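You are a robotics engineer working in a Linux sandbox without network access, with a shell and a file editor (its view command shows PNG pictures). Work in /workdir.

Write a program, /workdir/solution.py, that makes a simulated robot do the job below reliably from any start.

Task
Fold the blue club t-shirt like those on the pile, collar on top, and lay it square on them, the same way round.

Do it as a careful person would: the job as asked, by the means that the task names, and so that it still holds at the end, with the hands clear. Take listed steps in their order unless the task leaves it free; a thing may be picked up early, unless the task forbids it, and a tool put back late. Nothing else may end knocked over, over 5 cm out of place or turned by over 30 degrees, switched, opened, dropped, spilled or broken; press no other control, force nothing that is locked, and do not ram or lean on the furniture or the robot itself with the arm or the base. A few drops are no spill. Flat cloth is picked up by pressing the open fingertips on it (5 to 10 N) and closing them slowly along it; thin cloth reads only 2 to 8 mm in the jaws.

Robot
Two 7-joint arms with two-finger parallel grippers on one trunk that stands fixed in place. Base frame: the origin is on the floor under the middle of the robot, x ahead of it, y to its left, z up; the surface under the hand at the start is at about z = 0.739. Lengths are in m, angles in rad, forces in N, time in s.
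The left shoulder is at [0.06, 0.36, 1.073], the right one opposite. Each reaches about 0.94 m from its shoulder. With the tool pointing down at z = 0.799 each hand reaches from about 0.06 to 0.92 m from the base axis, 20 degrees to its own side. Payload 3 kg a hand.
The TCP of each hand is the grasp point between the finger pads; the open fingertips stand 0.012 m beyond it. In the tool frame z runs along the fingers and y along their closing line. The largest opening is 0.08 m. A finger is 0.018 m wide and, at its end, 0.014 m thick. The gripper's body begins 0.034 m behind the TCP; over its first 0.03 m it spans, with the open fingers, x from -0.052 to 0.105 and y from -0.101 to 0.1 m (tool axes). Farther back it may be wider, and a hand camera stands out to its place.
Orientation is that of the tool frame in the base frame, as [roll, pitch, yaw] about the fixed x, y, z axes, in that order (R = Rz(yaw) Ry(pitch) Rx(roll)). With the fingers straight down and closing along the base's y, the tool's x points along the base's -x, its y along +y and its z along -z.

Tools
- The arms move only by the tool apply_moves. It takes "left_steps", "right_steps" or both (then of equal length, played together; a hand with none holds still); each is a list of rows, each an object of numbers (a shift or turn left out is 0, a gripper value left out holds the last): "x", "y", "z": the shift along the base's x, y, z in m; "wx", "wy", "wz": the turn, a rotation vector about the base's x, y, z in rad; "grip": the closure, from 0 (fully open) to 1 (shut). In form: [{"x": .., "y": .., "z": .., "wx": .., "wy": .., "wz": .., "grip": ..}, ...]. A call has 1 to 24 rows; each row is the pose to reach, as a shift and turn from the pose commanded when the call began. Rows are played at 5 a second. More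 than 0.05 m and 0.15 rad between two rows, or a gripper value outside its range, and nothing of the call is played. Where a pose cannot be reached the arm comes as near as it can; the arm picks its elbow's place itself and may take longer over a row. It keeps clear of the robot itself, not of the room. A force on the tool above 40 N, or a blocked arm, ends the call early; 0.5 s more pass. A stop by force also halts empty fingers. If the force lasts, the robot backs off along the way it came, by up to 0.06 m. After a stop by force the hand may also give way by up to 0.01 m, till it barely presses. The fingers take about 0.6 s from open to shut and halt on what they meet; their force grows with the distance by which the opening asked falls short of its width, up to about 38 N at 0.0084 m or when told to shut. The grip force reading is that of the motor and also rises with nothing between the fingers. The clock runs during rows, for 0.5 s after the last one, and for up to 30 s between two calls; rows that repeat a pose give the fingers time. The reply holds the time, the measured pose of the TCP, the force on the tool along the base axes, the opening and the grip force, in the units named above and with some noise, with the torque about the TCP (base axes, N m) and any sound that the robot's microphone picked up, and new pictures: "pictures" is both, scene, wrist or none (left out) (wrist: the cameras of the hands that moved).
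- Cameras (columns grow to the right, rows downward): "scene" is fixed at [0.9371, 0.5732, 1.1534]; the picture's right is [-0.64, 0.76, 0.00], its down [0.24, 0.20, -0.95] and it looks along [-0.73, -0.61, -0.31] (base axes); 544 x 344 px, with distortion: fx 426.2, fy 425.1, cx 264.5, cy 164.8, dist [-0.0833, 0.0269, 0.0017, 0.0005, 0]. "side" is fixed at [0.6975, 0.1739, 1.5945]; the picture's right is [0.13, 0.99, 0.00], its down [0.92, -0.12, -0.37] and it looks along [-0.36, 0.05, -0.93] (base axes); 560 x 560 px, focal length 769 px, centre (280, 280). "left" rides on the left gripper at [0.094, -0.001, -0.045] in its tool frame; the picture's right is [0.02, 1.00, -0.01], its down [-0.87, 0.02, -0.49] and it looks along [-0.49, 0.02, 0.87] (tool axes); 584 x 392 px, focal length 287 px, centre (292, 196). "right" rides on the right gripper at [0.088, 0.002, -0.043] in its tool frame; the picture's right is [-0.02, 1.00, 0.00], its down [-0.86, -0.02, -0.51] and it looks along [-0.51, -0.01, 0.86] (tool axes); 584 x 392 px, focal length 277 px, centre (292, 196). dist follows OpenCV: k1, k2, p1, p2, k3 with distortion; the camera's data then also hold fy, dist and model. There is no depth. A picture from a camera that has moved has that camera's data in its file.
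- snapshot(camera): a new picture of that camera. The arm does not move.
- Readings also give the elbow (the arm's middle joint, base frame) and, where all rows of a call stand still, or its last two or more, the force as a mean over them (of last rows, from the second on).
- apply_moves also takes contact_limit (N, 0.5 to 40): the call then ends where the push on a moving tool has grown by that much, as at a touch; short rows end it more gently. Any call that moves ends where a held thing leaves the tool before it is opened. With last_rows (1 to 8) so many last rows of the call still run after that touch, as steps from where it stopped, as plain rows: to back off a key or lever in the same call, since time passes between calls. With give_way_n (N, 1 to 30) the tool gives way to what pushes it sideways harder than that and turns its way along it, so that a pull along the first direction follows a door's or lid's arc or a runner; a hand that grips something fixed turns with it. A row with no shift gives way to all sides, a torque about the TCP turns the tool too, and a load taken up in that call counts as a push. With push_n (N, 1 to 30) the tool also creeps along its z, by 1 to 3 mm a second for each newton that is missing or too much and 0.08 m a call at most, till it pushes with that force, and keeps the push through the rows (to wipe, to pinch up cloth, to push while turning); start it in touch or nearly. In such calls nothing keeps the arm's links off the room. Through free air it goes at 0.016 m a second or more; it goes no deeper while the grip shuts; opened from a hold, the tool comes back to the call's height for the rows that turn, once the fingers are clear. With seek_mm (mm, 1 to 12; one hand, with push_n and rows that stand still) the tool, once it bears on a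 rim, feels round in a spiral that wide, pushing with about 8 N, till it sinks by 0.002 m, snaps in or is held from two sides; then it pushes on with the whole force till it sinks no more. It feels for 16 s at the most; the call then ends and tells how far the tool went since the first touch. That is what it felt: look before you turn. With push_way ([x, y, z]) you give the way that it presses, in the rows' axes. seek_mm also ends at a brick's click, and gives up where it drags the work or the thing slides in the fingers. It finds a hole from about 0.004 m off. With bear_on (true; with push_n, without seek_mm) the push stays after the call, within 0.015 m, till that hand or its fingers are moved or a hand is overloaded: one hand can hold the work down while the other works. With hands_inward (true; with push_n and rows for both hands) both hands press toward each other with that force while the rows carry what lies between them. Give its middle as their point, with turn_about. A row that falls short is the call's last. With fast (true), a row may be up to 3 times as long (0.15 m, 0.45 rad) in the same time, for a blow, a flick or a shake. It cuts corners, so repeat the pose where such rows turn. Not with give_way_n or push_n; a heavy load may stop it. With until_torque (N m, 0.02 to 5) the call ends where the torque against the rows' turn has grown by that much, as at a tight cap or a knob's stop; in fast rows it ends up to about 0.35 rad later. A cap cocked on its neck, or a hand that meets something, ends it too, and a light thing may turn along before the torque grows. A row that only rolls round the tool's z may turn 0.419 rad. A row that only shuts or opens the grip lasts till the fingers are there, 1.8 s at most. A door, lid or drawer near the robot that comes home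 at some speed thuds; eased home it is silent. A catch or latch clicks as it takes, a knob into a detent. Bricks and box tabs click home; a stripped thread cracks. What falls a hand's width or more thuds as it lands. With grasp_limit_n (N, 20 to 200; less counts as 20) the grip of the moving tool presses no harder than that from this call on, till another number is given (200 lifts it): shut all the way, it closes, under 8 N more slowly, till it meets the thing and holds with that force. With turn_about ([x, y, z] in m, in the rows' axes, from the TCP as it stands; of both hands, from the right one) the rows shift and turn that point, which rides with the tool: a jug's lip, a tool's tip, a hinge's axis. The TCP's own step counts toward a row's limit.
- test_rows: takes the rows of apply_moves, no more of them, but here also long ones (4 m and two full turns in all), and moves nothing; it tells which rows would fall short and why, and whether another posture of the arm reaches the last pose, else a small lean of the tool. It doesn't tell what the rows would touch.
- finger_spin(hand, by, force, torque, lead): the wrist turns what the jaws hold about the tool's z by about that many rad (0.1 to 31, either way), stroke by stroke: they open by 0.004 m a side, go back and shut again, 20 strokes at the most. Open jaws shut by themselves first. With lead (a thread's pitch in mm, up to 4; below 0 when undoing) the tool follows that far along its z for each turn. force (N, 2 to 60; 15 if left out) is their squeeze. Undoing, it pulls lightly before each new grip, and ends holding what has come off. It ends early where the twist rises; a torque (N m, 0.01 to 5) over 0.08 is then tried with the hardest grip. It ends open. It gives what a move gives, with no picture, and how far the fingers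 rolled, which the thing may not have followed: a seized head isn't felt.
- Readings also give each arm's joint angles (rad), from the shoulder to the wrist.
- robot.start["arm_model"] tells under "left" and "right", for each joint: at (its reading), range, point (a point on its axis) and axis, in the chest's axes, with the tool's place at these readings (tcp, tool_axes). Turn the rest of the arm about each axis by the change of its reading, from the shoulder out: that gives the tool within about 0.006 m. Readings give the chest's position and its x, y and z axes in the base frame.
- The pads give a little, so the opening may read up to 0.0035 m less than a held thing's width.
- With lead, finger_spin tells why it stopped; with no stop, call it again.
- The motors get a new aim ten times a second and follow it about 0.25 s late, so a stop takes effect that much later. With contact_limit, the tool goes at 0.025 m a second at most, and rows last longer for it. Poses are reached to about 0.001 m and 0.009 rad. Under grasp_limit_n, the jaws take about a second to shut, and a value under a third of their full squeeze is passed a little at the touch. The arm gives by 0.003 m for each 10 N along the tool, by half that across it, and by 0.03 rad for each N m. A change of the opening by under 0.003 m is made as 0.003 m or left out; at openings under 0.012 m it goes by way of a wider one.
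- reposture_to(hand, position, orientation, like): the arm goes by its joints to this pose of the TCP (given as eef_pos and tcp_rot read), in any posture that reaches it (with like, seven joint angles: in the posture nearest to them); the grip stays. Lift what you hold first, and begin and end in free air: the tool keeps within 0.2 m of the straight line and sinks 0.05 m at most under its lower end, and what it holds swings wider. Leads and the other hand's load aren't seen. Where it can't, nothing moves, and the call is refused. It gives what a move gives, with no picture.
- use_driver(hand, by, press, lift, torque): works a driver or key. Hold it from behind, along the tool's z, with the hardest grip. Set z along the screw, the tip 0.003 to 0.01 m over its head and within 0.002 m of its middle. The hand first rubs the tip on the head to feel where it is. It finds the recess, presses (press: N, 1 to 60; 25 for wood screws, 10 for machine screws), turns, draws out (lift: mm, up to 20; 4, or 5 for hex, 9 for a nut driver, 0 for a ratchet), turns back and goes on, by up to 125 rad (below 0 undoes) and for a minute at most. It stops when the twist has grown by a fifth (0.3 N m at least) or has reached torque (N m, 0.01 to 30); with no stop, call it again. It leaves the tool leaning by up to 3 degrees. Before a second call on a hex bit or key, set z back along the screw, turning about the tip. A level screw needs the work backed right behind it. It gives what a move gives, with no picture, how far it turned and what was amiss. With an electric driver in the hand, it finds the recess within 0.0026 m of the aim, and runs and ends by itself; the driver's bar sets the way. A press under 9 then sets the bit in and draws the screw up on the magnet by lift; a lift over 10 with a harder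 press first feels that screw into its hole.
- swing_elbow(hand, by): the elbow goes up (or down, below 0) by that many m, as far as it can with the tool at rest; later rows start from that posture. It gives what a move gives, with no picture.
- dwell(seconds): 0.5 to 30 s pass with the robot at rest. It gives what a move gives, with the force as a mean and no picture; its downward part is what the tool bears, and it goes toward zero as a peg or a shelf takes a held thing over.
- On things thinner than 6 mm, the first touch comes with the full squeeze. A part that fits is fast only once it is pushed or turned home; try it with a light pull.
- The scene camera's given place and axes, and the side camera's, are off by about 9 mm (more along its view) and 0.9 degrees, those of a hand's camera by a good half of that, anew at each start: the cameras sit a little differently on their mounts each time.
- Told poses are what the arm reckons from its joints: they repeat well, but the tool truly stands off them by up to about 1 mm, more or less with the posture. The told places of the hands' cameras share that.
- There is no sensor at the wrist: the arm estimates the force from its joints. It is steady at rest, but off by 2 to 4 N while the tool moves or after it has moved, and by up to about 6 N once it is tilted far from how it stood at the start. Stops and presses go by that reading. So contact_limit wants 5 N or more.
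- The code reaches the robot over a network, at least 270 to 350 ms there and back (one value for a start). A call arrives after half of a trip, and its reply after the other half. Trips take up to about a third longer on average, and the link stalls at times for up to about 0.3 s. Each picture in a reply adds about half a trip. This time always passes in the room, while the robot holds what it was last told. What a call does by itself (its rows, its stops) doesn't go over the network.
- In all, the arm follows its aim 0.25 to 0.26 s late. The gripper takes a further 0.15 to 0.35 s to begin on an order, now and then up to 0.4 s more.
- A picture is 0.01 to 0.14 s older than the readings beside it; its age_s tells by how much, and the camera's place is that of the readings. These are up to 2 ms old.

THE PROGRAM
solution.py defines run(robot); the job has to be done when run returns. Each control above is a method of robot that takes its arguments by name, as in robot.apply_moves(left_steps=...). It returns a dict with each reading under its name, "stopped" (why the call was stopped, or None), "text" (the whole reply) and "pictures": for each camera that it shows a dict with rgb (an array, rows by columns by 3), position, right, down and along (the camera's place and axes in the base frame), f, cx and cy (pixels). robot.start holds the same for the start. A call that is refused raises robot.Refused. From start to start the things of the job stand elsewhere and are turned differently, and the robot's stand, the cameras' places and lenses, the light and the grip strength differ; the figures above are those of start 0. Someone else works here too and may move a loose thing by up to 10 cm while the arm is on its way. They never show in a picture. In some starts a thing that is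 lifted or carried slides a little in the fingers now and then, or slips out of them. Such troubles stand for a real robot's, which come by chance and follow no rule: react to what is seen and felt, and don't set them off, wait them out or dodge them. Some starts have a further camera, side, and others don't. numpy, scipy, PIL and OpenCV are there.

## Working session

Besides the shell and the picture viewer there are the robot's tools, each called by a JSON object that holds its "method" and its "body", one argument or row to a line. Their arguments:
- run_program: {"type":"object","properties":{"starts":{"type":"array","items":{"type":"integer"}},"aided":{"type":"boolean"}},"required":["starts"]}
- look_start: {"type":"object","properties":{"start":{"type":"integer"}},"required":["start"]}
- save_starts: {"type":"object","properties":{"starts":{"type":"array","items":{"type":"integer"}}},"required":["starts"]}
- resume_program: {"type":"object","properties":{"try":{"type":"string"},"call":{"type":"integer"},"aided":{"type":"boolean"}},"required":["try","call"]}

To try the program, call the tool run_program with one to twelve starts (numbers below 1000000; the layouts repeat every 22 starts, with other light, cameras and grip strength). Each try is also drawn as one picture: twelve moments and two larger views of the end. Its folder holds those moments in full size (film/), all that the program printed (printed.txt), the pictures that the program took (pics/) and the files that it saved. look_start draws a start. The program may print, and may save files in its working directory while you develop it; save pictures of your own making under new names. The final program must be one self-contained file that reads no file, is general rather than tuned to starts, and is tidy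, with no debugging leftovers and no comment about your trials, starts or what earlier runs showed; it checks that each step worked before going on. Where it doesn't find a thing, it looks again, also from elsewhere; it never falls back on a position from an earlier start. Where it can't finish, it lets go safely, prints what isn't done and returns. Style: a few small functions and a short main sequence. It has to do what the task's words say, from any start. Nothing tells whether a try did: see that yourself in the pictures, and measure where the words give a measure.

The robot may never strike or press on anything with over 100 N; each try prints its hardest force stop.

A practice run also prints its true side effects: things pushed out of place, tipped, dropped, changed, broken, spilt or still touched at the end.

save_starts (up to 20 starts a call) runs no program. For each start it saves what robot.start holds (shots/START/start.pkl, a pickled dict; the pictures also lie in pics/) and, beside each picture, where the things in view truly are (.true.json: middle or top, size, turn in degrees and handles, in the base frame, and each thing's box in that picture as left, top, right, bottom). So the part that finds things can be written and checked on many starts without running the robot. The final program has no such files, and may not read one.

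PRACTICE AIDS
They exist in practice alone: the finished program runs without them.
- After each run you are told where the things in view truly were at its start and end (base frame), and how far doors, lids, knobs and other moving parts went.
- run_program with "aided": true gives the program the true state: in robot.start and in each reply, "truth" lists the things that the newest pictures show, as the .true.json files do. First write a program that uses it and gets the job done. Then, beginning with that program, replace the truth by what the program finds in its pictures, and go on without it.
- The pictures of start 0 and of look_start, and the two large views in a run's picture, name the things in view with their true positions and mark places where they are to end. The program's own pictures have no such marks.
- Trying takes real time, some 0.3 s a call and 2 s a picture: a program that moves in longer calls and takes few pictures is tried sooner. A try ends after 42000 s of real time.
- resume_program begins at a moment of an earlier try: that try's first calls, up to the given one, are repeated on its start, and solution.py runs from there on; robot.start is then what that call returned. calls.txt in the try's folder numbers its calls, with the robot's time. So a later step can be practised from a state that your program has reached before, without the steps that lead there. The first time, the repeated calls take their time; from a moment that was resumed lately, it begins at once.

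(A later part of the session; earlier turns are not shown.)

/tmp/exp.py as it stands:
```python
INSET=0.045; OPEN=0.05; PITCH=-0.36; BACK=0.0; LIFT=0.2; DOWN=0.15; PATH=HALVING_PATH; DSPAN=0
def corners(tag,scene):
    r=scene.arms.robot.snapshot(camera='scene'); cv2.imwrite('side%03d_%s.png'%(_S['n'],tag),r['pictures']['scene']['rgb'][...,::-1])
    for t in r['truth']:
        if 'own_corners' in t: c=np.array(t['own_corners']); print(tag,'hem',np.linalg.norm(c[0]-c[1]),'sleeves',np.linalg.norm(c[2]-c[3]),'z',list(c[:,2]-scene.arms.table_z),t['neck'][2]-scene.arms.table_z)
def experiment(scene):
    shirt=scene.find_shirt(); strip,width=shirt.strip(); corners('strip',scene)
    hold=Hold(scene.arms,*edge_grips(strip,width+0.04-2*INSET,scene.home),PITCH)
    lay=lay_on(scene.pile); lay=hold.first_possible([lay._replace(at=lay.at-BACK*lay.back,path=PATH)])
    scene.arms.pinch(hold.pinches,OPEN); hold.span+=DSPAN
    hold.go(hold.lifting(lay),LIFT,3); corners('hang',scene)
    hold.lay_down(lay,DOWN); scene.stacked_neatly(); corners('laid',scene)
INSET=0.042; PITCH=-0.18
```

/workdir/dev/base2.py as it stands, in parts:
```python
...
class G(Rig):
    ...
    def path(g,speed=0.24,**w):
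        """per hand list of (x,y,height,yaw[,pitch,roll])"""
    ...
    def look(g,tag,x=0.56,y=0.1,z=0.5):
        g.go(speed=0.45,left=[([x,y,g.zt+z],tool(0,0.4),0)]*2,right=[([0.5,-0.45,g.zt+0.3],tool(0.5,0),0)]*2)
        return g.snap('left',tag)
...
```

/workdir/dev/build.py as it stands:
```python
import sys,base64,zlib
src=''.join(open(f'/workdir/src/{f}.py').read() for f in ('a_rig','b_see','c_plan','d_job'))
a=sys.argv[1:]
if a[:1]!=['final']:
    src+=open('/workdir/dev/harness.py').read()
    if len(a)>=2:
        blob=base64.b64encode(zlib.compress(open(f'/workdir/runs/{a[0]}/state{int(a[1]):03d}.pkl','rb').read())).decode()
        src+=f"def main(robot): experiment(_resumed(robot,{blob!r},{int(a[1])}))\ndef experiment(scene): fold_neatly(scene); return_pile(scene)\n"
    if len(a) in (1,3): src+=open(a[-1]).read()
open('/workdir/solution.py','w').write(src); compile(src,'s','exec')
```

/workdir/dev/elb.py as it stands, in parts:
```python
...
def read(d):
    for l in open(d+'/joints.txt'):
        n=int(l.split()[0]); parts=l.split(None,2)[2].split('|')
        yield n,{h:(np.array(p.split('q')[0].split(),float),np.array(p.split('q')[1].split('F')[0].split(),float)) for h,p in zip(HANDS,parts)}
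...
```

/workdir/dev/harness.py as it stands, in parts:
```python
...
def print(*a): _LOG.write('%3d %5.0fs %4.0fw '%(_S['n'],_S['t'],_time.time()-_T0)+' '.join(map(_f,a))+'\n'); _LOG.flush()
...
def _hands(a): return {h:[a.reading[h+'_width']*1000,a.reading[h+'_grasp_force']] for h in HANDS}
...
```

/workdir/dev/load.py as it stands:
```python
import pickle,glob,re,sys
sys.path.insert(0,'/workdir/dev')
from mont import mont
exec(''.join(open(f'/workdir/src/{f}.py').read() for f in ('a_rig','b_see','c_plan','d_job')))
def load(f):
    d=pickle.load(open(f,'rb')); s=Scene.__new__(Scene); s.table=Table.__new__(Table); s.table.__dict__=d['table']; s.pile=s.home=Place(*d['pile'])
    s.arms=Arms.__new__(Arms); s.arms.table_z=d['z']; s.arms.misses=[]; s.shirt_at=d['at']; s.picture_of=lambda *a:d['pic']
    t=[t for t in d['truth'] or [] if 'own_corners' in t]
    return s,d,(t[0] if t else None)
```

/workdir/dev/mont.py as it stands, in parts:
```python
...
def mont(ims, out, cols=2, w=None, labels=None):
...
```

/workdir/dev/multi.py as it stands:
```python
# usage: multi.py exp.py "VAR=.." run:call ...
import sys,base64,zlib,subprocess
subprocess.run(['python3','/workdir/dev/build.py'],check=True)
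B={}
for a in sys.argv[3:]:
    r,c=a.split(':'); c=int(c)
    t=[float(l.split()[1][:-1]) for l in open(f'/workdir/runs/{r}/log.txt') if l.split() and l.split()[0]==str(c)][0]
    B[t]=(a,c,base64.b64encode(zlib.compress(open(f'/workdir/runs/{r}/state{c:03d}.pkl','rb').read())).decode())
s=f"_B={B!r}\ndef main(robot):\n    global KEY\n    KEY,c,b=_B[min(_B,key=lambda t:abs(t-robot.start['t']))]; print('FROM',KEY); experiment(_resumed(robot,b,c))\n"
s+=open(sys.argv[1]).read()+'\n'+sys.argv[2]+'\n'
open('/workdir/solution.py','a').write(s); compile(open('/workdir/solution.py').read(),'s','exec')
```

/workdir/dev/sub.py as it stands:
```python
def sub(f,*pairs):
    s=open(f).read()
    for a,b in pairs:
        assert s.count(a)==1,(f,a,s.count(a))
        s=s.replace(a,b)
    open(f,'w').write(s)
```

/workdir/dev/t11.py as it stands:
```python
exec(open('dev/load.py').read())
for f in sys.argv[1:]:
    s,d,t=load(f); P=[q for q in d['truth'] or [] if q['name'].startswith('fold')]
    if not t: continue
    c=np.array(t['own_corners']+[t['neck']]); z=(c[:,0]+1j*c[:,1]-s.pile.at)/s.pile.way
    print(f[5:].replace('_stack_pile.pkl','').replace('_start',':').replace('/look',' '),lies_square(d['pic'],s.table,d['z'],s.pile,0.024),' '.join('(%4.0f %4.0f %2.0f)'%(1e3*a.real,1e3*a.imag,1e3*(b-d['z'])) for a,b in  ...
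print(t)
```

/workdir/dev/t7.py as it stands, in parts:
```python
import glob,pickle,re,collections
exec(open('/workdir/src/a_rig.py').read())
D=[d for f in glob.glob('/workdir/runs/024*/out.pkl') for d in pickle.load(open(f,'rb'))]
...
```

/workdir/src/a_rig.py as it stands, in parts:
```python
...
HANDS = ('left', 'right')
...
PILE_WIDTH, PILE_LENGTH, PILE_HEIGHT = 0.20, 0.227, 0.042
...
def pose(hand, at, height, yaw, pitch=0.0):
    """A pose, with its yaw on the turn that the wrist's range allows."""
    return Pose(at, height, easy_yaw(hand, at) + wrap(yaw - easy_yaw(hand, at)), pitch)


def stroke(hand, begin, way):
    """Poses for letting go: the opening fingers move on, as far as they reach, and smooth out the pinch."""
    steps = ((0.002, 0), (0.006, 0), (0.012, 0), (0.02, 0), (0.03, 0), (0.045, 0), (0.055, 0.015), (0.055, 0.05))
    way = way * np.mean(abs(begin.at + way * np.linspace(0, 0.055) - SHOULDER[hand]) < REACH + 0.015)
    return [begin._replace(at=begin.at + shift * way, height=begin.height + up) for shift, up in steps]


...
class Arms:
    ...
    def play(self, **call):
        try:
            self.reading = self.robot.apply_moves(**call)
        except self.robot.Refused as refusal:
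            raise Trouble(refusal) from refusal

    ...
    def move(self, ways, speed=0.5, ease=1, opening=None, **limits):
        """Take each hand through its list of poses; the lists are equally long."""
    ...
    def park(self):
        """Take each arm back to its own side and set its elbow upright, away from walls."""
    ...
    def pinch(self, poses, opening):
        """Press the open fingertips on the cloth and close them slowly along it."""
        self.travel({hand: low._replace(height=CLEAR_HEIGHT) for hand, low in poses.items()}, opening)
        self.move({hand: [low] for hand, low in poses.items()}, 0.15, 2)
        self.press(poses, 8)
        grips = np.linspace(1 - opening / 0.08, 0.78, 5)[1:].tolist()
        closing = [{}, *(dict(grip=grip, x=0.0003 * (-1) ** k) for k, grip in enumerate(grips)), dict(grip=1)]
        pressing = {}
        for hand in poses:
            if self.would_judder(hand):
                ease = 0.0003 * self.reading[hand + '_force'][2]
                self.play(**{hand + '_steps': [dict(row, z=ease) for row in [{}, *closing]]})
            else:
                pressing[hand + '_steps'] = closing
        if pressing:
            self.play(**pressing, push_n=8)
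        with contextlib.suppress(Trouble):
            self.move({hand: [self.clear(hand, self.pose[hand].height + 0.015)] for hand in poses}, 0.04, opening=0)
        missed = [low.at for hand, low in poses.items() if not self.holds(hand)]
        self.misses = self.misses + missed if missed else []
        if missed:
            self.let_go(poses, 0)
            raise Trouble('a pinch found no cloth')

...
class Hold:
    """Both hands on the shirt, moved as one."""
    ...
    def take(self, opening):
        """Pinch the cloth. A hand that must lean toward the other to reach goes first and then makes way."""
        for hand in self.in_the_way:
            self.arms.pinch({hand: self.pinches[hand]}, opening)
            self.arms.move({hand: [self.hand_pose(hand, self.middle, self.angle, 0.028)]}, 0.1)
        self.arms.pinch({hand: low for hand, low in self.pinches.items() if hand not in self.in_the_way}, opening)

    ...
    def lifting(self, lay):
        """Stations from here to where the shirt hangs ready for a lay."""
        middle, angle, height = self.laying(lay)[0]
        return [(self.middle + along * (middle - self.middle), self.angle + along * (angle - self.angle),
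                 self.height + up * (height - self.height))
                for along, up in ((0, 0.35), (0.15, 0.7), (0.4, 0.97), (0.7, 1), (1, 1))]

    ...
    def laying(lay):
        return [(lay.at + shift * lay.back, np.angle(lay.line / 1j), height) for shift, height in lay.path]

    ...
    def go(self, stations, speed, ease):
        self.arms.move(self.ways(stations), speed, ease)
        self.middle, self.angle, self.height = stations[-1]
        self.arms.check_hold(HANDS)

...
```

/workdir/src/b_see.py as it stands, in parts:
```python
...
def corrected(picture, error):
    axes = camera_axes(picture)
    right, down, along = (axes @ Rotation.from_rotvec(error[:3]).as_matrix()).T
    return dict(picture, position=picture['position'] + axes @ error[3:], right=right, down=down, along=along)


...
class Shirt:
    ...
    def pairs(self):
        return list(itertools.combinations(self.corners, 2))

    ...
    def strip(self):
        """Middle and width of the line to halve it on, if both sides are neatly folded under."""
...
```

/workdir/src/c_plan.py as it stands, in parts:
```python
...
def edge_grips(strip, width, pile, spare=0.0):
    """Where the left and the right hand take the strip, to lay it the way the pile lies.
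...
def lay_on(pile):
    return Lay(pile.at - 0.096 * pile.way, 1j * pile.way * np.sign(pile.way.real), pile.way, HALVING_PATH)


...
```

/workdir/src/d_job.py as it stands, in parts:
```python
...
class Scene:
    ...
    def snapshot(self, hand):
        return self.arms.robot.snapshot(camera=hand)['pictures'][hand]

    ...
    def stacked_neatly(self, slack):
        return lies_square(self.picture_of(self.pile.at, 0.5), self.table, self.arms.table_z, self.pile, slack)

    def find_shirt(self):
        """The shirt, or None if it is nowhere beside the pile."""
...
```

```bash
cd /workdir; cat dev/mont.py; ls runs/048_start52 runs/048_start52/film; cat runs/048_start52/joints.txt | sed -E 's/ q( +-?[0-9.]+){7}//g' | sed -n 4,20p; python3 -c "
import cv2
a=cv2.imread('runs/048_start52/side_hang.png'); cv2.imwrite('v/m.png',cv2.resize(a,None,fx=2,fy=2,interpolation=cv2.INTER_CUBIC))"
```

```text
import sys, numpy as np, cv2
def mont(ims, out, cols=2, w=None, labels=None):
    ims=[cv2.imread(i) if isinstance(i,str) else i for i in ims]
    if w: ims=[cv2.resize(i,(w,int(i.shape[0]*w/i.shape[1])),interpolation=cv2.INTER_CUBIC if w>i.shape[1] else cv2.INTER_AREA) for i in ims]
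    H=max(i.shape[0] for i in ims); W=max(i.shape[1] for i in ims)
    rows=(len(ims)+cols-1)//cols
    o=np.zeros((rows*H,cols*W,3),np.uint8)
    for k,i in enumerate(ims):
        i=i.copy()
        if labels: cv2.putText(i,str(labels[k]),(3,14),0,0.5,(0,255,255),1)
        o[k//cols*H:k//cols*H+i.shape[0],k%cols*W:k%cols*W+i.shape[1]]=i
    cv2.imwrite(out,o)
if __name__=='__main__':
    mont(sys.argv[4:],sys.argv[1],int(sys.argv[2]),int(sys.argv[3]),[a.split('/')[-1] for a in sys.argv[4:]])
runs/048_start52:
calls.txt
film
film.png
joints.txt
log.txt
look223_shirt.pkl
look238_stack_pile.pkl
pics
printed.txt
side238_stack.png
side_hang.png
solution.py
state223.pkl
state238.pkl

runs/048_start52/film:
00_0s.png
01_27s.png
02_54s.png
03_98s.png
04_126s.png
05_164s.png
06_208s.png
07_262s.png
08_326s.png
09_456s.png
10_571s.png
11_627s.png
224 588.8  0.380  0.330  1.083 F  -0   0   1 w 80.1 |  0.380 -0.330  1.082 F  -1  -1  -0 w 80.1
225 591.9  0.561  0.205  0.862 F   0   0   1 w 70.0 |  0.637  0.110  0.863 F  -0  -2   0 w 70.0
226 593.8  0.562  0.206  0.758 F  -1  -0   2 w 70.0 |  0.638  0.109  0.757 F   1  -1   1 w 70.0
227 596.3  0.562  0.205  0.753 F  -1   0   6 w 69.7 |  0.638  0.112  0.748 F   2  -2   6 w 70.0
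228 601.2  0.563  0.204  0.753 F  -1   1   4 w 15.4 |  0.637  0.112  0.749 F  -1  -1   2 w 15.2
229 603.0  0.563  0.205  0.767 F  -1   2  -0 w  8.8 |  0.637  0.112  0.762 F  -1  -0  -0 w  4.8
230 608.3  0.779 -0.150  1.045 F  -2   4  -1 w  8.6 |  0.762 -0.266  1.044 F  -0   0  -0 w  4.6
232 613.3  0.537 -0.114  0.806 F   2  -0   2 w  8.8 |  0.519 -0.229  0.805 F   0  -2   0 w  4.6
233 615.9  0.481 -0.106  0.853 F  -0   1  -0 w 29.7 |  0.464 -0.222  0.855 F  -1  -1   0 w 29.7
234 617.4  0.482 -0.105  0.933 F  -0   0  -1 w 29.7 |  0.466 -0.221  0.933 F  -2  -1  -2 w 29.7
235 620.3  0.380  0.330  1.082 F   0   0   0 w 29.7 |  0.466 -0.221  0.933 F  -1  -1  -0 w 29.7
236 622.4  0.380  0.330  1.082 F  -0   0   1 w 29.7 |  0.380 -0.330  1.082 F  -1  -1   1 w 29.7
237 625.8  0.380  0.330  1.082 F  -0   1   0 w 29.7 |  0.570 -0.202  1.233 F   1  -2   1 w 80.1
```

View /workdir/v/m.png

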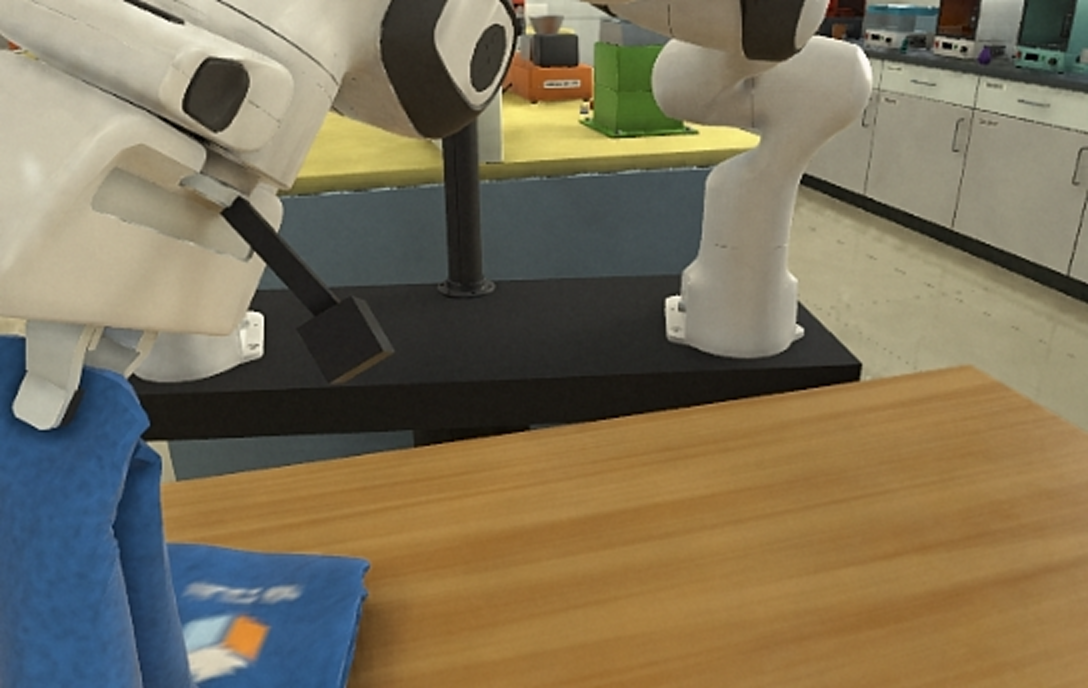

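```bash
cd /workdir; python3 - <<'E'
import re
for l in open('/tmp/pairs.txt').read().split()[1::2]:
    dd,k=re.match(r'(.*)/look(\d+)',l).groups(); k=int(k)
    J={int(x.split()[0]):x for x in open(dd+'/joints.txt')}
    print(dd[-2:],k,' | '.join('%s/%s'%tuple(re.findall(r'w +([\d.]+)',J[n])) for n in range(k-10,k-4) if n in J))
E
sed -n '/^22[7-9]\|^23[0-3]/p' runs/048_start52/calls.txt | cut -c1-300; tail -12 runs/048_start52/calls.txt | cut -c1-200
```

```text
23 205 50.0/6.6 | 8.8/6.6 | 8.0/6.6 | 7.7/6.6 | 8.0/7.0 | 30.1/29.7
26 220 49.7/49.9 | 4.9/6.8 | 4.9/6.7 | 4.7/6.7 | 4.7/6.7 | 29.5/29.5
34 219 50.0/6.2 | 5.4/6.2 | 5.1/6.2 | 5.1/5.9 | 5.1/4.6 | 30.0/29.7
42 203 49.9/49.9 | 6.1/7.7 | 5.8/6.7 | 5.6/4.5 | 5.6/4.5 | 29.6/29.4
42 378 49.8/50.1 | 6.2/7.4 | 5.8/6.9 | 5.8/6.7 | 5.8/6.7 | 29.8/29.8
44 227 49.9/49.9 | 4.2/7.7 | 4.2/3.2 | 3.8/3.2 | 3.8/3.2 | 30.1/30.4
45 257 49.9/49.7 | 4.6/8.2 | 4.6/4.4 | 4.4/4.4 | 4.4/4.4 | 30.4/30.4
46 385 49.9/49.9 | 8.8/7.3 | 8.3/3.4 | 8.3/3.4 | 8.3/3.4 | 30.4/30.4
50 235 49.9/3.5 | 6.1/3.5 | 5.8/3.5 | 5.8/3.2 | 5.8/3.2 | 29.4/30.4
51 202 50.0/50.0 | 5.6/6.3 | 5.6/5.9 | 5.3/5.9 | 5.6/5.9 | 30.4/29.7
52 234 49.9/49.9 | 7.0/7.7 | 6.6/3.5 | 6.4/3.5 | 6.6/3.5 | 30.6/29.7
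53 245 49.9/49.9 | 8.6/3.9 | 8.3/3.9 | 7.5/3.4 | 7.8/3.4 | 29.9/29.4
53 420 49.9/49.9 | 7.0/7.5 | 6.5/3.9 | 6.2/3.6 | 6.5/3.6 | 30.4/29.6
55 178 50.1/6.2 | 8.1/6.2 | 7.4/6.2 | 7.2/6.2 | 7.2/6.2 | 30.2/30.2
227 596.3 s apply_moves
228 601.2 s apply_moves
229 603.0 s apply_moves
230 608.3 s apply_moves
231 608.6 s snapshot
232 613.3 s apply_moves
233 615.9 s apply_moves
228 601.2 s apply_moves
229 603.0 s apply_moves
230 608.3 s apply_moves
231 608.6 s snapshot
232 613.3 s apply_moves
233 615.9 s apply_moves
234 617.4 s apply_moves
235 620.3 s reposture_to
236 622.4 s reposture_to
237 625.8 s apply_moves
238 626.2 s snapshot
239 626.8 s snapshot
```

```bash
cd /workdir; python3 dev/looks.py 4 400 0.19 runs/047_start52/look234_stack_pile.pkl runs/048_start52/look238_stack_pile.pkl runs/047_start34/look219_stack_pile.pkl runs/047_start45/look257_stack_pile.pkl; ls runs/047_start*/pics | grep -c side; for s in 23 26 34 42 44 45 46 50 51 52 53 55; do ls runs/047_start$s/pics | grep -m1 side | sed "s/^/$s /"; done
```

```text
24
23 000_side.json
26 000_side.json
34 000_side.json
42 000_side.json
44 000_side.json
45 000_side.json
46 000_side.json
50 000_side.json
51 000_side.json
52 000_side.json
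53 000_side.json
55 000_side.json
```

View /workdir/v/m.png

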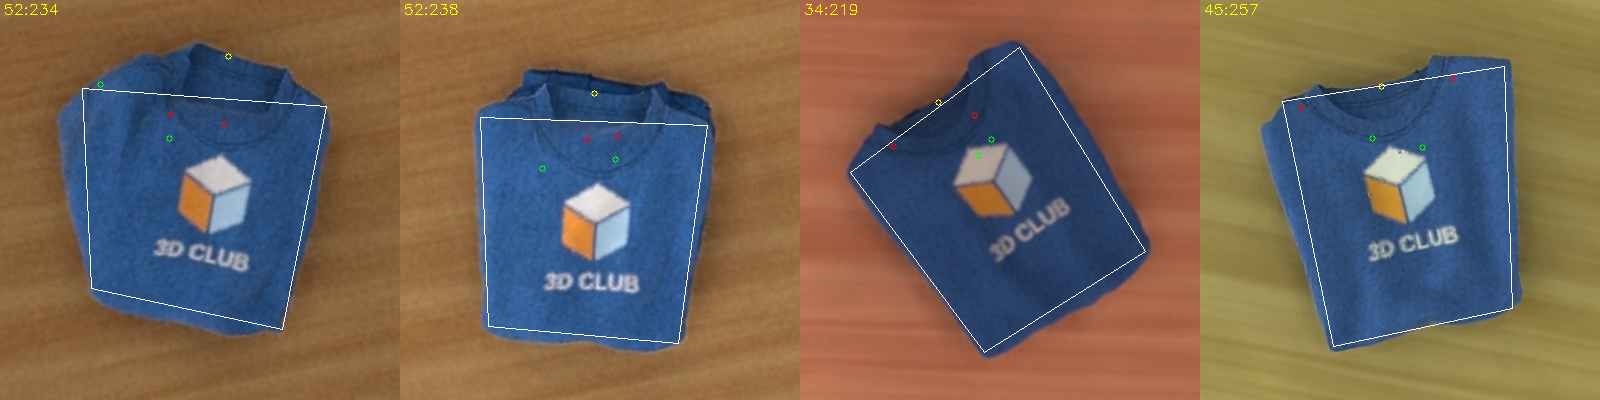

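```bash
cd /workdir; cp -r src /tmp/src_047; cat dev/sub.py; python3 - <<'E'
exec(open('dev/sub.py').read())
sub('a_rig',("""        if pressing:
            self.play(**pressing, push_n=8)
""","""        if pressing:
            self.play(**pressing, push_n=8)
        if self.reading['stopped']:
            self.play(**{hand + '_steps': [dict(grip=1)] for hand in poses})
"""))
E
cat > dev/e23.py <<'E'
OPEN=0.07; SPARE=0.0; PITCH=-0.2; ROLL=None; DSPAN=0.0; SEQ=False; LIFT=0.2; LAY=0.15; PATH=None; SHIFT=0.0; AT=0.086; END=0.03; REL=0.03; STEPS=None
def experiment(scene):
    arms=scene.arms; shirt=scene.find_shirt(); strip=shirt.strip(); lay=lay_on(scene.pile)._replace(at=scene.pile.at-AT*scene.pile.way)
    lay=lay._replace(path=tuple((a,PILE_HEIGHT+b) for a,b in PATH or ((0.235, 0.26), (0.225, 0.22), (0.015, END+0.015), (0, END))))
    g=[at+SHIFT*1j*strip[0].way for at in edge_grips(*strip,scene.home,SPARE)]
    hold=Hold(arms,*g,PITCH,yaw_play=0.4); arms.park()
    if ROLL is not None: hold.pitch=ROLL
    if SEQ: hold.in_the_way=[SEQ]
    hold.take(OPEN); hold.span+=DSPAN
    hold.go(hold.lifting(lay),LIFT,3); print('  held',_hands(arms))
    snap=lambda t:cv2.imwrite('side_%s.png'%t,arms.robot.snapshot(camera='side')['pictures']['side']['rgb'][...,::-1])
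    snap('a'); hold.go(hold.laying(lay),LAY,1); snap('b')
    t=[t for t in _S['truth'] or [] if 'own_corners' in t]
    if t: print('  laid',[(complex(*q[:2])-scene.pile.at)/scene.pile.way for q in t[0]['own_corners']+[t[0]['neck']]])
    if STEPS: arms.move({h:[arms.pose[h]._replace(at=arms.pose[h].at-s*lay.back,height=arms.pose[h].height+u) for s,u in STEPS] for h in HANDS},0.2,opening=REL)
    else: arms.move({h: stroke(h, arms.pose[h], -lay.back) for h in HANDS}, 0.2, opening=REL)
    scene.stacked_neatly(0.024)
E
cat > dev/hv.sh <<'E'
cd /workdir; d=$(ls -d runs/* | tail -1); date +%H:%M; grep -vE "SHIRT|END|FROM|  = |> " $d/log.txt | sed -E 's/^ *[0-9]+ +[0-9]+s +[0-9]+w//; s/Lay\[.*\]\]//; s/; short by.*//; s/; the comm.*//; s/pinch \{[^}]*\}/pinch/; s/([0-9])00([] ])/\1\2/g' | cut -c1-170; python3 dev/t11.py $d/look*stack* | head -n -1 | cut -c1-90
E
python3 dev/multi.py dev/e23.py "SPARE=0.008" 047_start52:219
```

```text
def sub(f,*pairs):
    s=open(f).read()
    for a,b in pairs:
        assert s.count(a)==1,(f,a,s.count(a))
        s=s.replace(a,b)
    open(f,'w').write(s)Traceback (most recent call last):
  File "<stdin>", line 2, in <module>
  File "<string>", line 2, in sub
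FileNotFoundError: [Errno 2] No such file or directory: 'a_rig'
```

```bash
cd /workdir; python3 - <<'E'
exec(open('dev/sub.py').read())
sub('src/a_rig.py',("""        if pressing:
            self.play(**pressing, push_n=8)
""","""        if pressing:
            self.play(**pressing, push_n=8)
        if self.reading['stopped']:
            self.play(**{hand + '_steps': [dict(grip=1)] for hand in poses})
"""))
E
python3 dev/multi.py dev/e23.py "SPARE=0.008" 047_start52:219
```

```text
(no output)
```

{"method": "resume_program", "body": {
  "try": "047_start52",
  "call": 219,
  "aided": true
}}

```text
start 52: the program ran to its end; ended at 629 s after 21 calls; force stops 0; side effects: club pile was pushed out of place; picture: runs/049_start52/film.png
truly, at the start (base frame, m): blue club t-shirt middle [0.552, 0.139, 0.762], its own corners (two of the hem, then the upper outer ends) [[0.473, 0.156, 0.734], [0.542, 0.11, 0.737], [0.544, 0.053, 0.733], [0.492, 0.226, 0.733]], the middle of its top edge [0.652, 0.119, 0.741], 18% lying open; folded club t-shirt middle [0.587, -0.272, 0.763], turned -105.0 degrees; folded club t-shirt middle [0.593, -0.277, 0.742], turned -108.0 degrees
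truly, at the end (base frame, m): blue club t-shirt middle [0.61, -0.173, 0.79], its own corners (two of the hem, then the upper outer ends) [[0.693, -0.182, 0.799], [0.686, -0.205, 0.788], [0.674, -0.148, 0.81], [0.668, -0.207, 0.793]], the middle of its top edge [0.734, -0.182, 0.775], 27% lying open
```

```bash
cd /workdir; sh dev/hv.sh; python3 dev/multi.py dev/e23.py "SPARE=0.016; END=0.038" 047_start52:219
```

```text
22:05
   pinch {l:[8.4 28.8] r:[3.7 24.5]} [0.020 0.016]
   held {l:[8.1 28.9] r:[3.7 24.6]}
   laid [(0.073,0.012) (0.066,-0.010) (0.051,0.042) (0.051,-0.017) (0.118,0.015)]
 STACK False -0.127 0.119 -0.1 0.120 W [0.186 0.201 0.213 0.218] fill 0.878 [P[(-0.008,0.004) 5]] [0.082]
049:52 239 False (  69   14 66) (  65  -10 55) (  45   45 77) (  48  -14 60) ( 109   20 42
```

{"method": "resume_program", "body": {
  "try": "047_start52",
  "call": 219,
  "aided": true
}}

```text
start 52: the program ran to its end; ended at 629 s after 22 calls; force stops 0; side effects: club pile was pushed out of place; picture: runs/050_start52/film.png
truly, at the start (base frame, m): blue club t-shirt middle [0.552, 0.139, 0.762], its own corners (two of the hem, then the upper outer ends) [[0.473, 0.156, 0.734], [0.542, 0.11, 0.737], [0.544, 0.053, 0.733], [0.492, 0.226, 0.733]], the middle of its top edge [0.652, 0.119, 0.741], 18% lying open; folded club t-shirt middle [0.587, -0.272, 0.763], turned -105.0 degrees; folded club t-shirt middle [0.593, -0.277, 0.742], turned -108.0 degrees
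truly, at the end (base frame, m): blue club t-shirt middle [0.612, -0.174, 0.791], its own corners (two of the hem, then the upper outer ends) [[0.697, -0.175, 0.79], [0.687, -0.2, 0.793], [0.683, -0.155, 0.807], [0.665, -0.213, 0.786]], the middle of its top edge [0.738, -0.188, 0.775], 27% lying open
```

```bash
cd /workdir; sh dev/hv.sh
```

```text
22:12
   pinch {l:[7.9 28.9] r:[4.2 19.4]} [0.018 0.016]
   held {l:[7.7 28.3] r:[4.0 20.0]}
   laid [(0.073,0.020) (0.067,-0.006) (0.056,0.038) (0.047,-0.020) (0.117,0.011)]
 STACK True -0.126 0.126 -0.1 0.111 W [0.194 0.205 0.204 0.207] fill 0.914 [P[(-0.003,0.001) 5]] [0.084]
050:52 240 True (  72   22 57) (  65   -4 60) (  55   39 74) (  46  -21 53) ( 114   15 42)
```

```bash
cd /workdir; python3 dev/multi.py dev/e23.py "SPARE=0.026; END=0.038" 047_start52:219
```

```text
(no output)
```

{"method": "resume_program", "body": {
  "try": "047_start52",
  "call": 219,
  "aided": true
}}

```text
start 52: the program ran to its end; ended at 637 s after 22 calls; force stops 0; side effects: club pile was pushed out of place; picture: runs/051_start52/film.png
truly, at the start (base frame, m): blue club t-shirt middle [0.552, 0.139, 0.762], its own corners (two of the hem, then the upper outer ends) [[0.473, 0.156, 0.734], [0.542, 0.11, 0.737], [0.544, 0.053, 0.733], [0.492, 0.226, 0.733]], the middle of its top edge [0.652, 0.119, 0.741], 18% lying open; folded club t-shirt middle [0.587, -0.272, 0.763], turned -105.0 degrees; folded club t-shirt middle [0.593, -0.277, 0.742], turned -108.0 degrees
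truly, at the end (base frame, m): blue club t-shirt middle [0.614, -0.17, 0.789], its own corners (two of the hem, then the upper outer ends) [[0.7, -0.167, 0.795], [0.689, -0.202, 0.788], [0.688, -0.169, 0.801], [0.671, -0.201, 0.783]], the middle of its top edge [0.744, -0.179, 0.776], 28% lying open
```

```bash
cd /workdir; sh dev/hv.sh; python3 dev/multi.py dev/e23.py "SPARE=0.018; END=0.038; OPEN=0.058; AT=0.092" 047_start52:219
```

```text
22:22
   pinch {l:[7.3 19.4] r:[4.4 24.7]} [0.016 0.016]
   held {l:[7.0 18.5] r:[4.2 24.7]}
   laid [(0.076,0.027) (0.068,-0.007) (0.064,0.024) (0.050,-0.010) (0.122,0.019)]
 STACK False -0.127 0.126 -0.1 0.130 W [0.195 0.207 0.220 0.229] fill 0.861 [P[(-0.003,0.008) 8]] [0.084]
051:52 240 False (  73   30 62) (  68   -6 55) (  62   26 68) (  50   -8 50) ( 119   25 43
```

{"method": "resume_program", "body": {
  "try": "047_start52",
  "call": 219,
  "aided": true
}}

```text
start 52: the program ran to its end; ended at 631 s after 21 calls; force stops 0; side effects: club pile was pushed out of place; picture: runs/052_start52/film.png
truly, at the start (base frame, m): blue club t-shirt middle [0.552, 0.139, 0.762], its own corners (two of the hem, then the upper outer ends) [[0.473, 0.156, 0.734], [0.542, 0.11, 0.737], [0.544, 0.053, 0.733], [0.492, 0.226, 0.733]], the middle of its top edge [0.652, 0.119, 0.741], 18% lying open; folded club t-shirt middle [0.587, -0.272, 0.763], turned -105.0 degrees; folded club t-shirt middle [0.593, -0.277, 0.742], turned -108.0 degrees
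truly, at the end (base frame, m): blue club t-shirt middle [0.619, -0.172, 0.79], its own corners (two of the hem, then the upper outer ends) [[0.705, -0.176, 0.791], [0.683, -0.212, 0.792], [0.681, -0.152, 0.808], [0.683, -0.187, 0.794]], the middle of its top edge [0.75, -0.185, 0.774], 29% lying open
```

```bash
cd /workdir; sh dev/hv.sh; python3 dev/multi.py dev/e23.py "SPARE=0.018; END=0.038" 047_start45:241
```

```text
22:28
   pinch {l:[6.6 20.1] r:[3.7 24.2]} [0.018 0.016]
   held {l:[6.6 19.4] r:[3.7 24.8]}
   laid [(0.080,0.022) (0.063,-0.017) (0.052,0.042) (0.060,0.008) (0.126,0.020)]
 STACK False -0.118 0.131 -0.103 0.132 W [0.202 0.215 0.229 0.234] fill 0.878 [P[(0.004,0.005) 6]] [0.082]
052:52 239 False (  80   22 58) (  63  -17 59) (  52   42 75) (  60    8 61) ( 126   20 41
```

{"method": "resume_program", "body": {
  "try": "047_start45",
  "call": 241,
  "aided": true
}}

```text
start 45: the program ran to its end; ended at 678 s after 21 calls; force stops 0; side effects: club pile was pushed out of place; picture: runs/053_start45/film.png
truly, at the start (base frame, m): blue club t-shirt middle [0.65, -0.131, 0.77], its own corners (two of the hem, then the upper outer ends) [[0.591, -0.076, 0.741], [0.626, -0.151, 0.744], [0.599, -0.201, 0.741], [0.643, -0.026, 0.741]], the middle of its top edge [0.725, -0.199, 0.749], 18% lying open; folded club t-shirt middle [0.566, -0.558, 0.771], turned -86.0 degrees; folded club t-shirt middle [0.58, -0.559, 0.75], turned -88.0 degrees
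truly, at the end (base frame, m): blue club t-shirt middle [0.624, -0.26, 0.795], its own corners (two of the hem, then the upper outer ends) [[0.711, -0.183, 0.791], [0.729, -0.294, 0.786], [0.683, -0.239, 0.798], [0.683, -0.269, 0.806]], the middle of its top edge [0.736, -0.232, 0.783], 29% lying open
```

```bash
cd /workdir; sh dev/hv.sh
```

```text
23:44
   pinch {l:[6.4 33.5] r:[7.0 34.8]} [0.018 0.018]
   held {l:[6.2 33.5] r:[6.8 34.2]}
   laid [(0.098,0.054) (0.092,-0.058) (0.059,0.006) (0.052,-0.023) (0.112,0.001)]
 STACK True -0.123 0.125 -0.119 0.113 W [0.193 0.205 0.223 0.231] fill 0.870 [P[(0.022,0.004) 3]] [0.076]
053:45 261 True (  98   55 51) (  92  -58 46) (  59    6 58) (  52  -23 66) ( 112    1 43)
```

```bash
cd /workdir; python3 - <<'E'
exec(open('dev/sub.py').read())
sub('dev/e23.py',("    snap('a');","""    _pickle.dump(dict(pics={h:corrected(scene.snapshot(h),scene.errors[h]) for h in HANDS},hold=(hold.middle,hold.angle,hold.height,hold.span),z=arms.table_z,truth=_S['truth']),open('hang.pkl','wb'))
    snap('a');"""))
E
python3 dev/multi.py dev/e23.py "SPARE=0.018; END=0.038; PITCH=0.0; ROLL=-0.45" 047_start45:241
```

```text
(no output)
```

{"method": "resume_program", "body": {
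  "try": "047_start45",
  "call": 241,
  "aided": true
}}

```text
start 45: the program ran to its end; ended at 682 s after 23 calls; force stops 0; side effects: club pile was pushed out of place; picture: runs/054_start45/film.png
truly, at the start (base frame, m): blue club t-shirt middle [0.65, -0.131, 0.77], its own corners (two of the hem, then the upper outer ends) [[0.591, -0.076, 0.741], [0.626, -0.151, 0.744], [0.599, -0.201, 0.741], [0.643, -0.026, 0.741]], the middle of its top edge [0.725, -0.199, 0.749], 18% lying open; folded club t-shirt middle [0.566, -0.558, 0.771], turned -86.0 degrees; folded club t-shirt middle [0.58, -0.559, 0.75], turned -88.0 degrees
truly, at the end (base frame, m): blue club t-shirt middle [0.62, -0.262, 0.795], its own corners (two of the hem, then the upper outer ends) [[0.689, -0.196, 0.803], [0.715, -0.266, 0.8], [0.665, -0.233, 0.794], [0.679, -0.265, 0.803]], the middle of its top edge [0.733, -0.243, 0.783], 27% lying open
```

```bash
cd /workdir; sh dev/hv.sh; python3 dev/multi.py dev/e23.py "SPARE=0.018; END=0.038; PITCH=-0.3; ROLL=-0.05" 047_start45:241
```

```text
23:54
   pinch {l:[8.4 6.1] r:[7.2 26.2]} [0.016 0.017]
   held {l:[8.3 5.7] r:[7.1 25.5]}
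   laid [(0.073,0.047) (0.083,-0.026) (0.043,0.016) (0.048,-0.018) (0.106,-0.008)]
 STACK True -0.125 0.118 -0.110 0.105 W [0.193 0.2 0.213 0.214] fill 0.904 [P[(0.018,-0.002) -0]] [0.077]
054:45 263 True (  74   47 63) (  84  -27 60) (  43   16 54) (  49  -18 63) ( 107   -9 43)
```

{"method": "resume_program", "body": {
  "try": "047_start45",
  "call": 241,
  "aided": true
}}

```text
start 45: the program ran to its end; ended at 662 s after 15 calls; force stops 0; side effects: club pile was pushed out of place; club tee is still touched; picture: runs/055_start45/film.png
truly, at the start (base frame, m): blue club t-shirt middle [0.65, -0.131, 0.77], its own corners (two of the hem, then the upper outer ends) [[0.591, -0.076, 0.741], [0.626, -0.151, 0.744], [0.599, -0.201, 0.741], [0.643, -0.026, 0.741]], the middle of its top edge [0.725, -0.199, 0.749], 18% lying open; folded club t-shirt middle [0.566, -0.558, 0.771], turned -86.0 degrees; folded club t-shirt middle [0.58, -0.559, 0.75], turned -88.0 degrees
truly, at the end (base frame, m): blue club t-shirt middle [0.704, -0.244, 0.83], its own corners (two of the hem, then the upper outer ends) [[0.742, -0.156, 0.747], [0.775, -0.312, 0.746], [0.746, -0.226, 0.787], [0.735, -0.257, 0.792]], the middle of its top edge [0.774, -0.225, 0.746], 18% lying open; folded club t-shirt middle [0.627, -0.256, 0.771], turned -77.0 degrees; folded club t-shirt middle [0.631, -0.26, 0.75], turned -78.0 degrees
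```

```bash
cd /workdir; sh dev/hv.sh; ls runs/05[45]*/
```

```text
00:03
   pinch {l:[6.2 33.0] r:[6.7 34.3]} [0.018 0.019]
   held {l:[6.2 32.8] r:[6.6 33.6]}
    short: apply_moves left hand out of reach, approached as far as the arm can: row 8 (row 8: the arm would meet the other arm
 Traceback (most recent call last):
  File "solution.py", line 1377, in run
    try: main(_Robot(robot))
         ~~~~^^^^^^^^^^^^^^^
  File "solution.py", line 1384, in main
  File "solution.py", line 1397, in experiment
    snap('a'); hold.go(hold.laying(lay),LAY,1); snap('b')
               ~~~~~~~^^^^^^^^^^^^^^^^^^^^^^^^
  File "solution.py", line 384, in go
    self.arms.move(self.ways(stations), speed, ease)
    ~~~~~~~~~~~~~~^^^^^^^^^^^^^^^^^^^^^^^^^^^^^^^^^^
  File "solution.py", line 230, in move
    raise Trouble(self.reading['stopped'] or 'an arm fell short')
<run_path>.Trouble: an arm fell short

runs/054_start45/:
calls.txt
film
film.png
hang.pkl
joints.txt
log.txt
look245_shirt.pkl
look263_stack_pile.pkl
pics
printed.txt
side263_stack.png
side_a.png
side_b.png
solution.py
state245.pkl
state263.pkl

runs/055_start45/:
calls.txt
film
film.png
hang.pkl
joints.txt
log.txt
look245_shirt.pkl
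pics
printed.txt
side_a.png
solution.py
state245.pklTraceback (most recent call last):
  File "/workdir/dev/t11.py", line 3, in <module>
    s,d,t=load(f); P=[q for q in d['truth'] or [] if q['name'].startswith('fold')]
          ~~~~^^^
  File "<string>", line 6, in load
FileNotFoundError: [Errno 2] No such file or directory: 'runs/055_start45/look*stack*'
```

```bash
cd /workdir; python3 - <<'E'
import sys,pickle,cv2
sys.path.insert(0,'dev'); from mont import mont
ims=[]
for r in ('054','055'):
    d=pickle.load(open(f'runs/{r}_start45/hang.pkl','rb'))
    ims+=[d['pics'][h]['rgb'][...,::-1] for h in ('left','right')]+[cv2.imread(f'runs/{r}_start45/side_a.png')[168:]]
mont(ims,'v/m.png',3,480)
E
```

```text
(no output)
```

View /workdir/v/m.png

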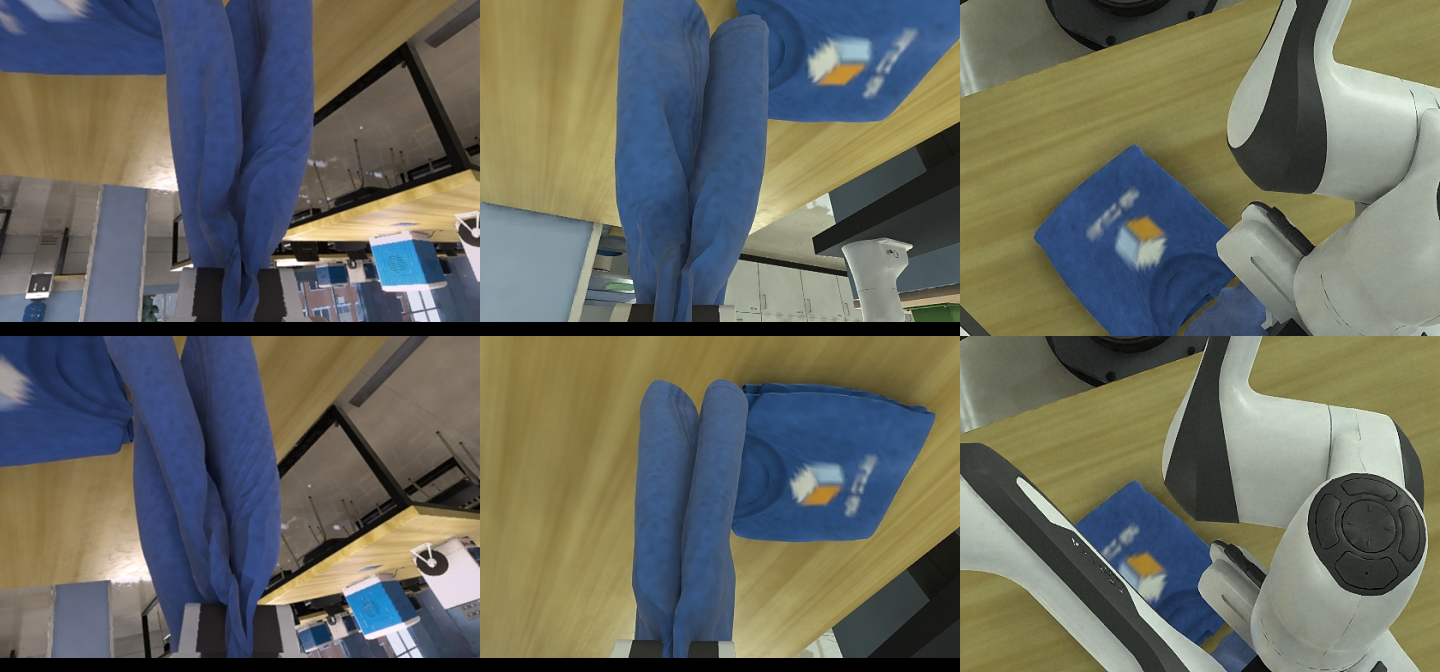

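```bash
cd /workdir; sed -i "/hang.pkl/d; s/snap('a'); //; s/; snap('b')//; /own_corners/d" dev/e23.py; python3 dev/multi.py dev/e23.py "SPARE=0.016; END=0.038; PITCH=-0.08; ROLL=-0.5" 047_start52:219
```

```text
(no output)
```

{"method": "resume_program", "body": {
  "try": "047_start52",
  "call": 219,
  "aided": true
}}

```text
start 52: the program ran to its end; ended at 634 s after 20 calls; force stops 0; side effects: club pile was pushed out of place; picture: runs/056_start52/film.png
truly, at the start (base frame, m): blue club t-shirt middle [0.552, 0.139, 0.762], its own corners (two of the hem, then the upper outer ends) [[0.473, 0.156, 0.734], [0.542, 0.11, 0.737], [0.544, 0.053, 0.733], [0.492, 0.226, 0.733]], the middle of its top edge [0.652, 0.119, 0.741], 18% lying open; folded club t-shirt middle [0.587, -0.272, 0.763], turned -105.0 degrees; folded club t-shirt middle [0.593, -0.277, 0.742], turned -108.0 degrees
truly, at the end (base frame, m): blue club t-shirt middle [0.609, -0.174, 0.791], its own corners (two of the hem, then the upper outer ends) [[0.689, -0.175, 0.785], [0.681, -0.199, 0.788], [0.669, -0.137, 0.808], [0.654, -0.218, 0.784]], the middle of its top edge [0.742, -0.191, 0.776], 27% lying open
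```

```bash
cd /workdir; sh dev/hv.sh; python3 dev/multi.py dev/e23.py "SPARE=0.014; END=0.038; PITCH=-0.15; ROLL=-0.6; DSPAN=0.004" 047_start45:241
```

```text
00:14
   pinch {l:[8.4 19.0] r:[4.2 24.5]} [0.018 0.015]
   held {l:[8.1 18.3] r:[4.2 24.8]}
 STACK True -0.124 0.123 -0.099 0.114 W [0.190 0.2 0.207 0.210] fill 0.913 [P[(-0.001,0.002) 5]] [0.083]
056:52 238 True (  64   21 52) (  59   -4 55) (  38   55 75) (  35  -27 51) ( 118   13 43)
```

{"method": "resume_program", "body": {
  "try": "047_start45",
  "call": 241,
  "aided": true
}}

```text
start 45: the program ran to its end; ended at 683 s after 19 calls; force stops 0; side effects: club pile was pushed out of place; picture: runs/057_start45/film.png
truly, at the start (base frame, m): blue club t-shirt middle [0.65, -0.131, 0.77], its own corners (two of the hem, then the upper outer ends) [[0.591, -0.076, 0.741], [0.626, -0.151, 0.744], [0.599, -0.201, 0.741], [0.643, -0.026, 0.741]], the middle of its top edge [0.725, -0.199, 0.749], 18% lying open; folded club t-shirt middle [0.566, -0.558, 0.771], turned -86.0 degrees; folded club t-shirt middle [0.58, -0.559, 0.75], turned -88.0 degrees
truly, at the end (base frame, m): blue club t-shirt middle [0.619, -0.258, 0.797], its own corners (two of the hem, then the upper outer ends) [[0.712, -0.197, 0.789], [0.708, -0.256, 0.797], [0.658, -0.236, 0.797], [0.687, -0.274, 0.812]], the middle of its top edge [0.73, -0.233, 0.783], 27% lying open
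```

```bash
cd /workdir; sh dev/hv.sh
```

```text
00:21
   pinch {l:[6.5 36.1] r:[6.8 21.0]} [0.017 0.018]
   held {l:[6.4 35.2] r:[6.7 20.9]}
 STACK True -0.124 0.123 -0.099 0.110 W [0.196 0.2 0.207 0.206] fill 0.911 [P[(0.021,0.003) 5]] [0.081]
057:45 259 True (  96   41 49) (  80  -16 57) (  35   14 57) (  55  -29 72) ( 106    2 43)
```

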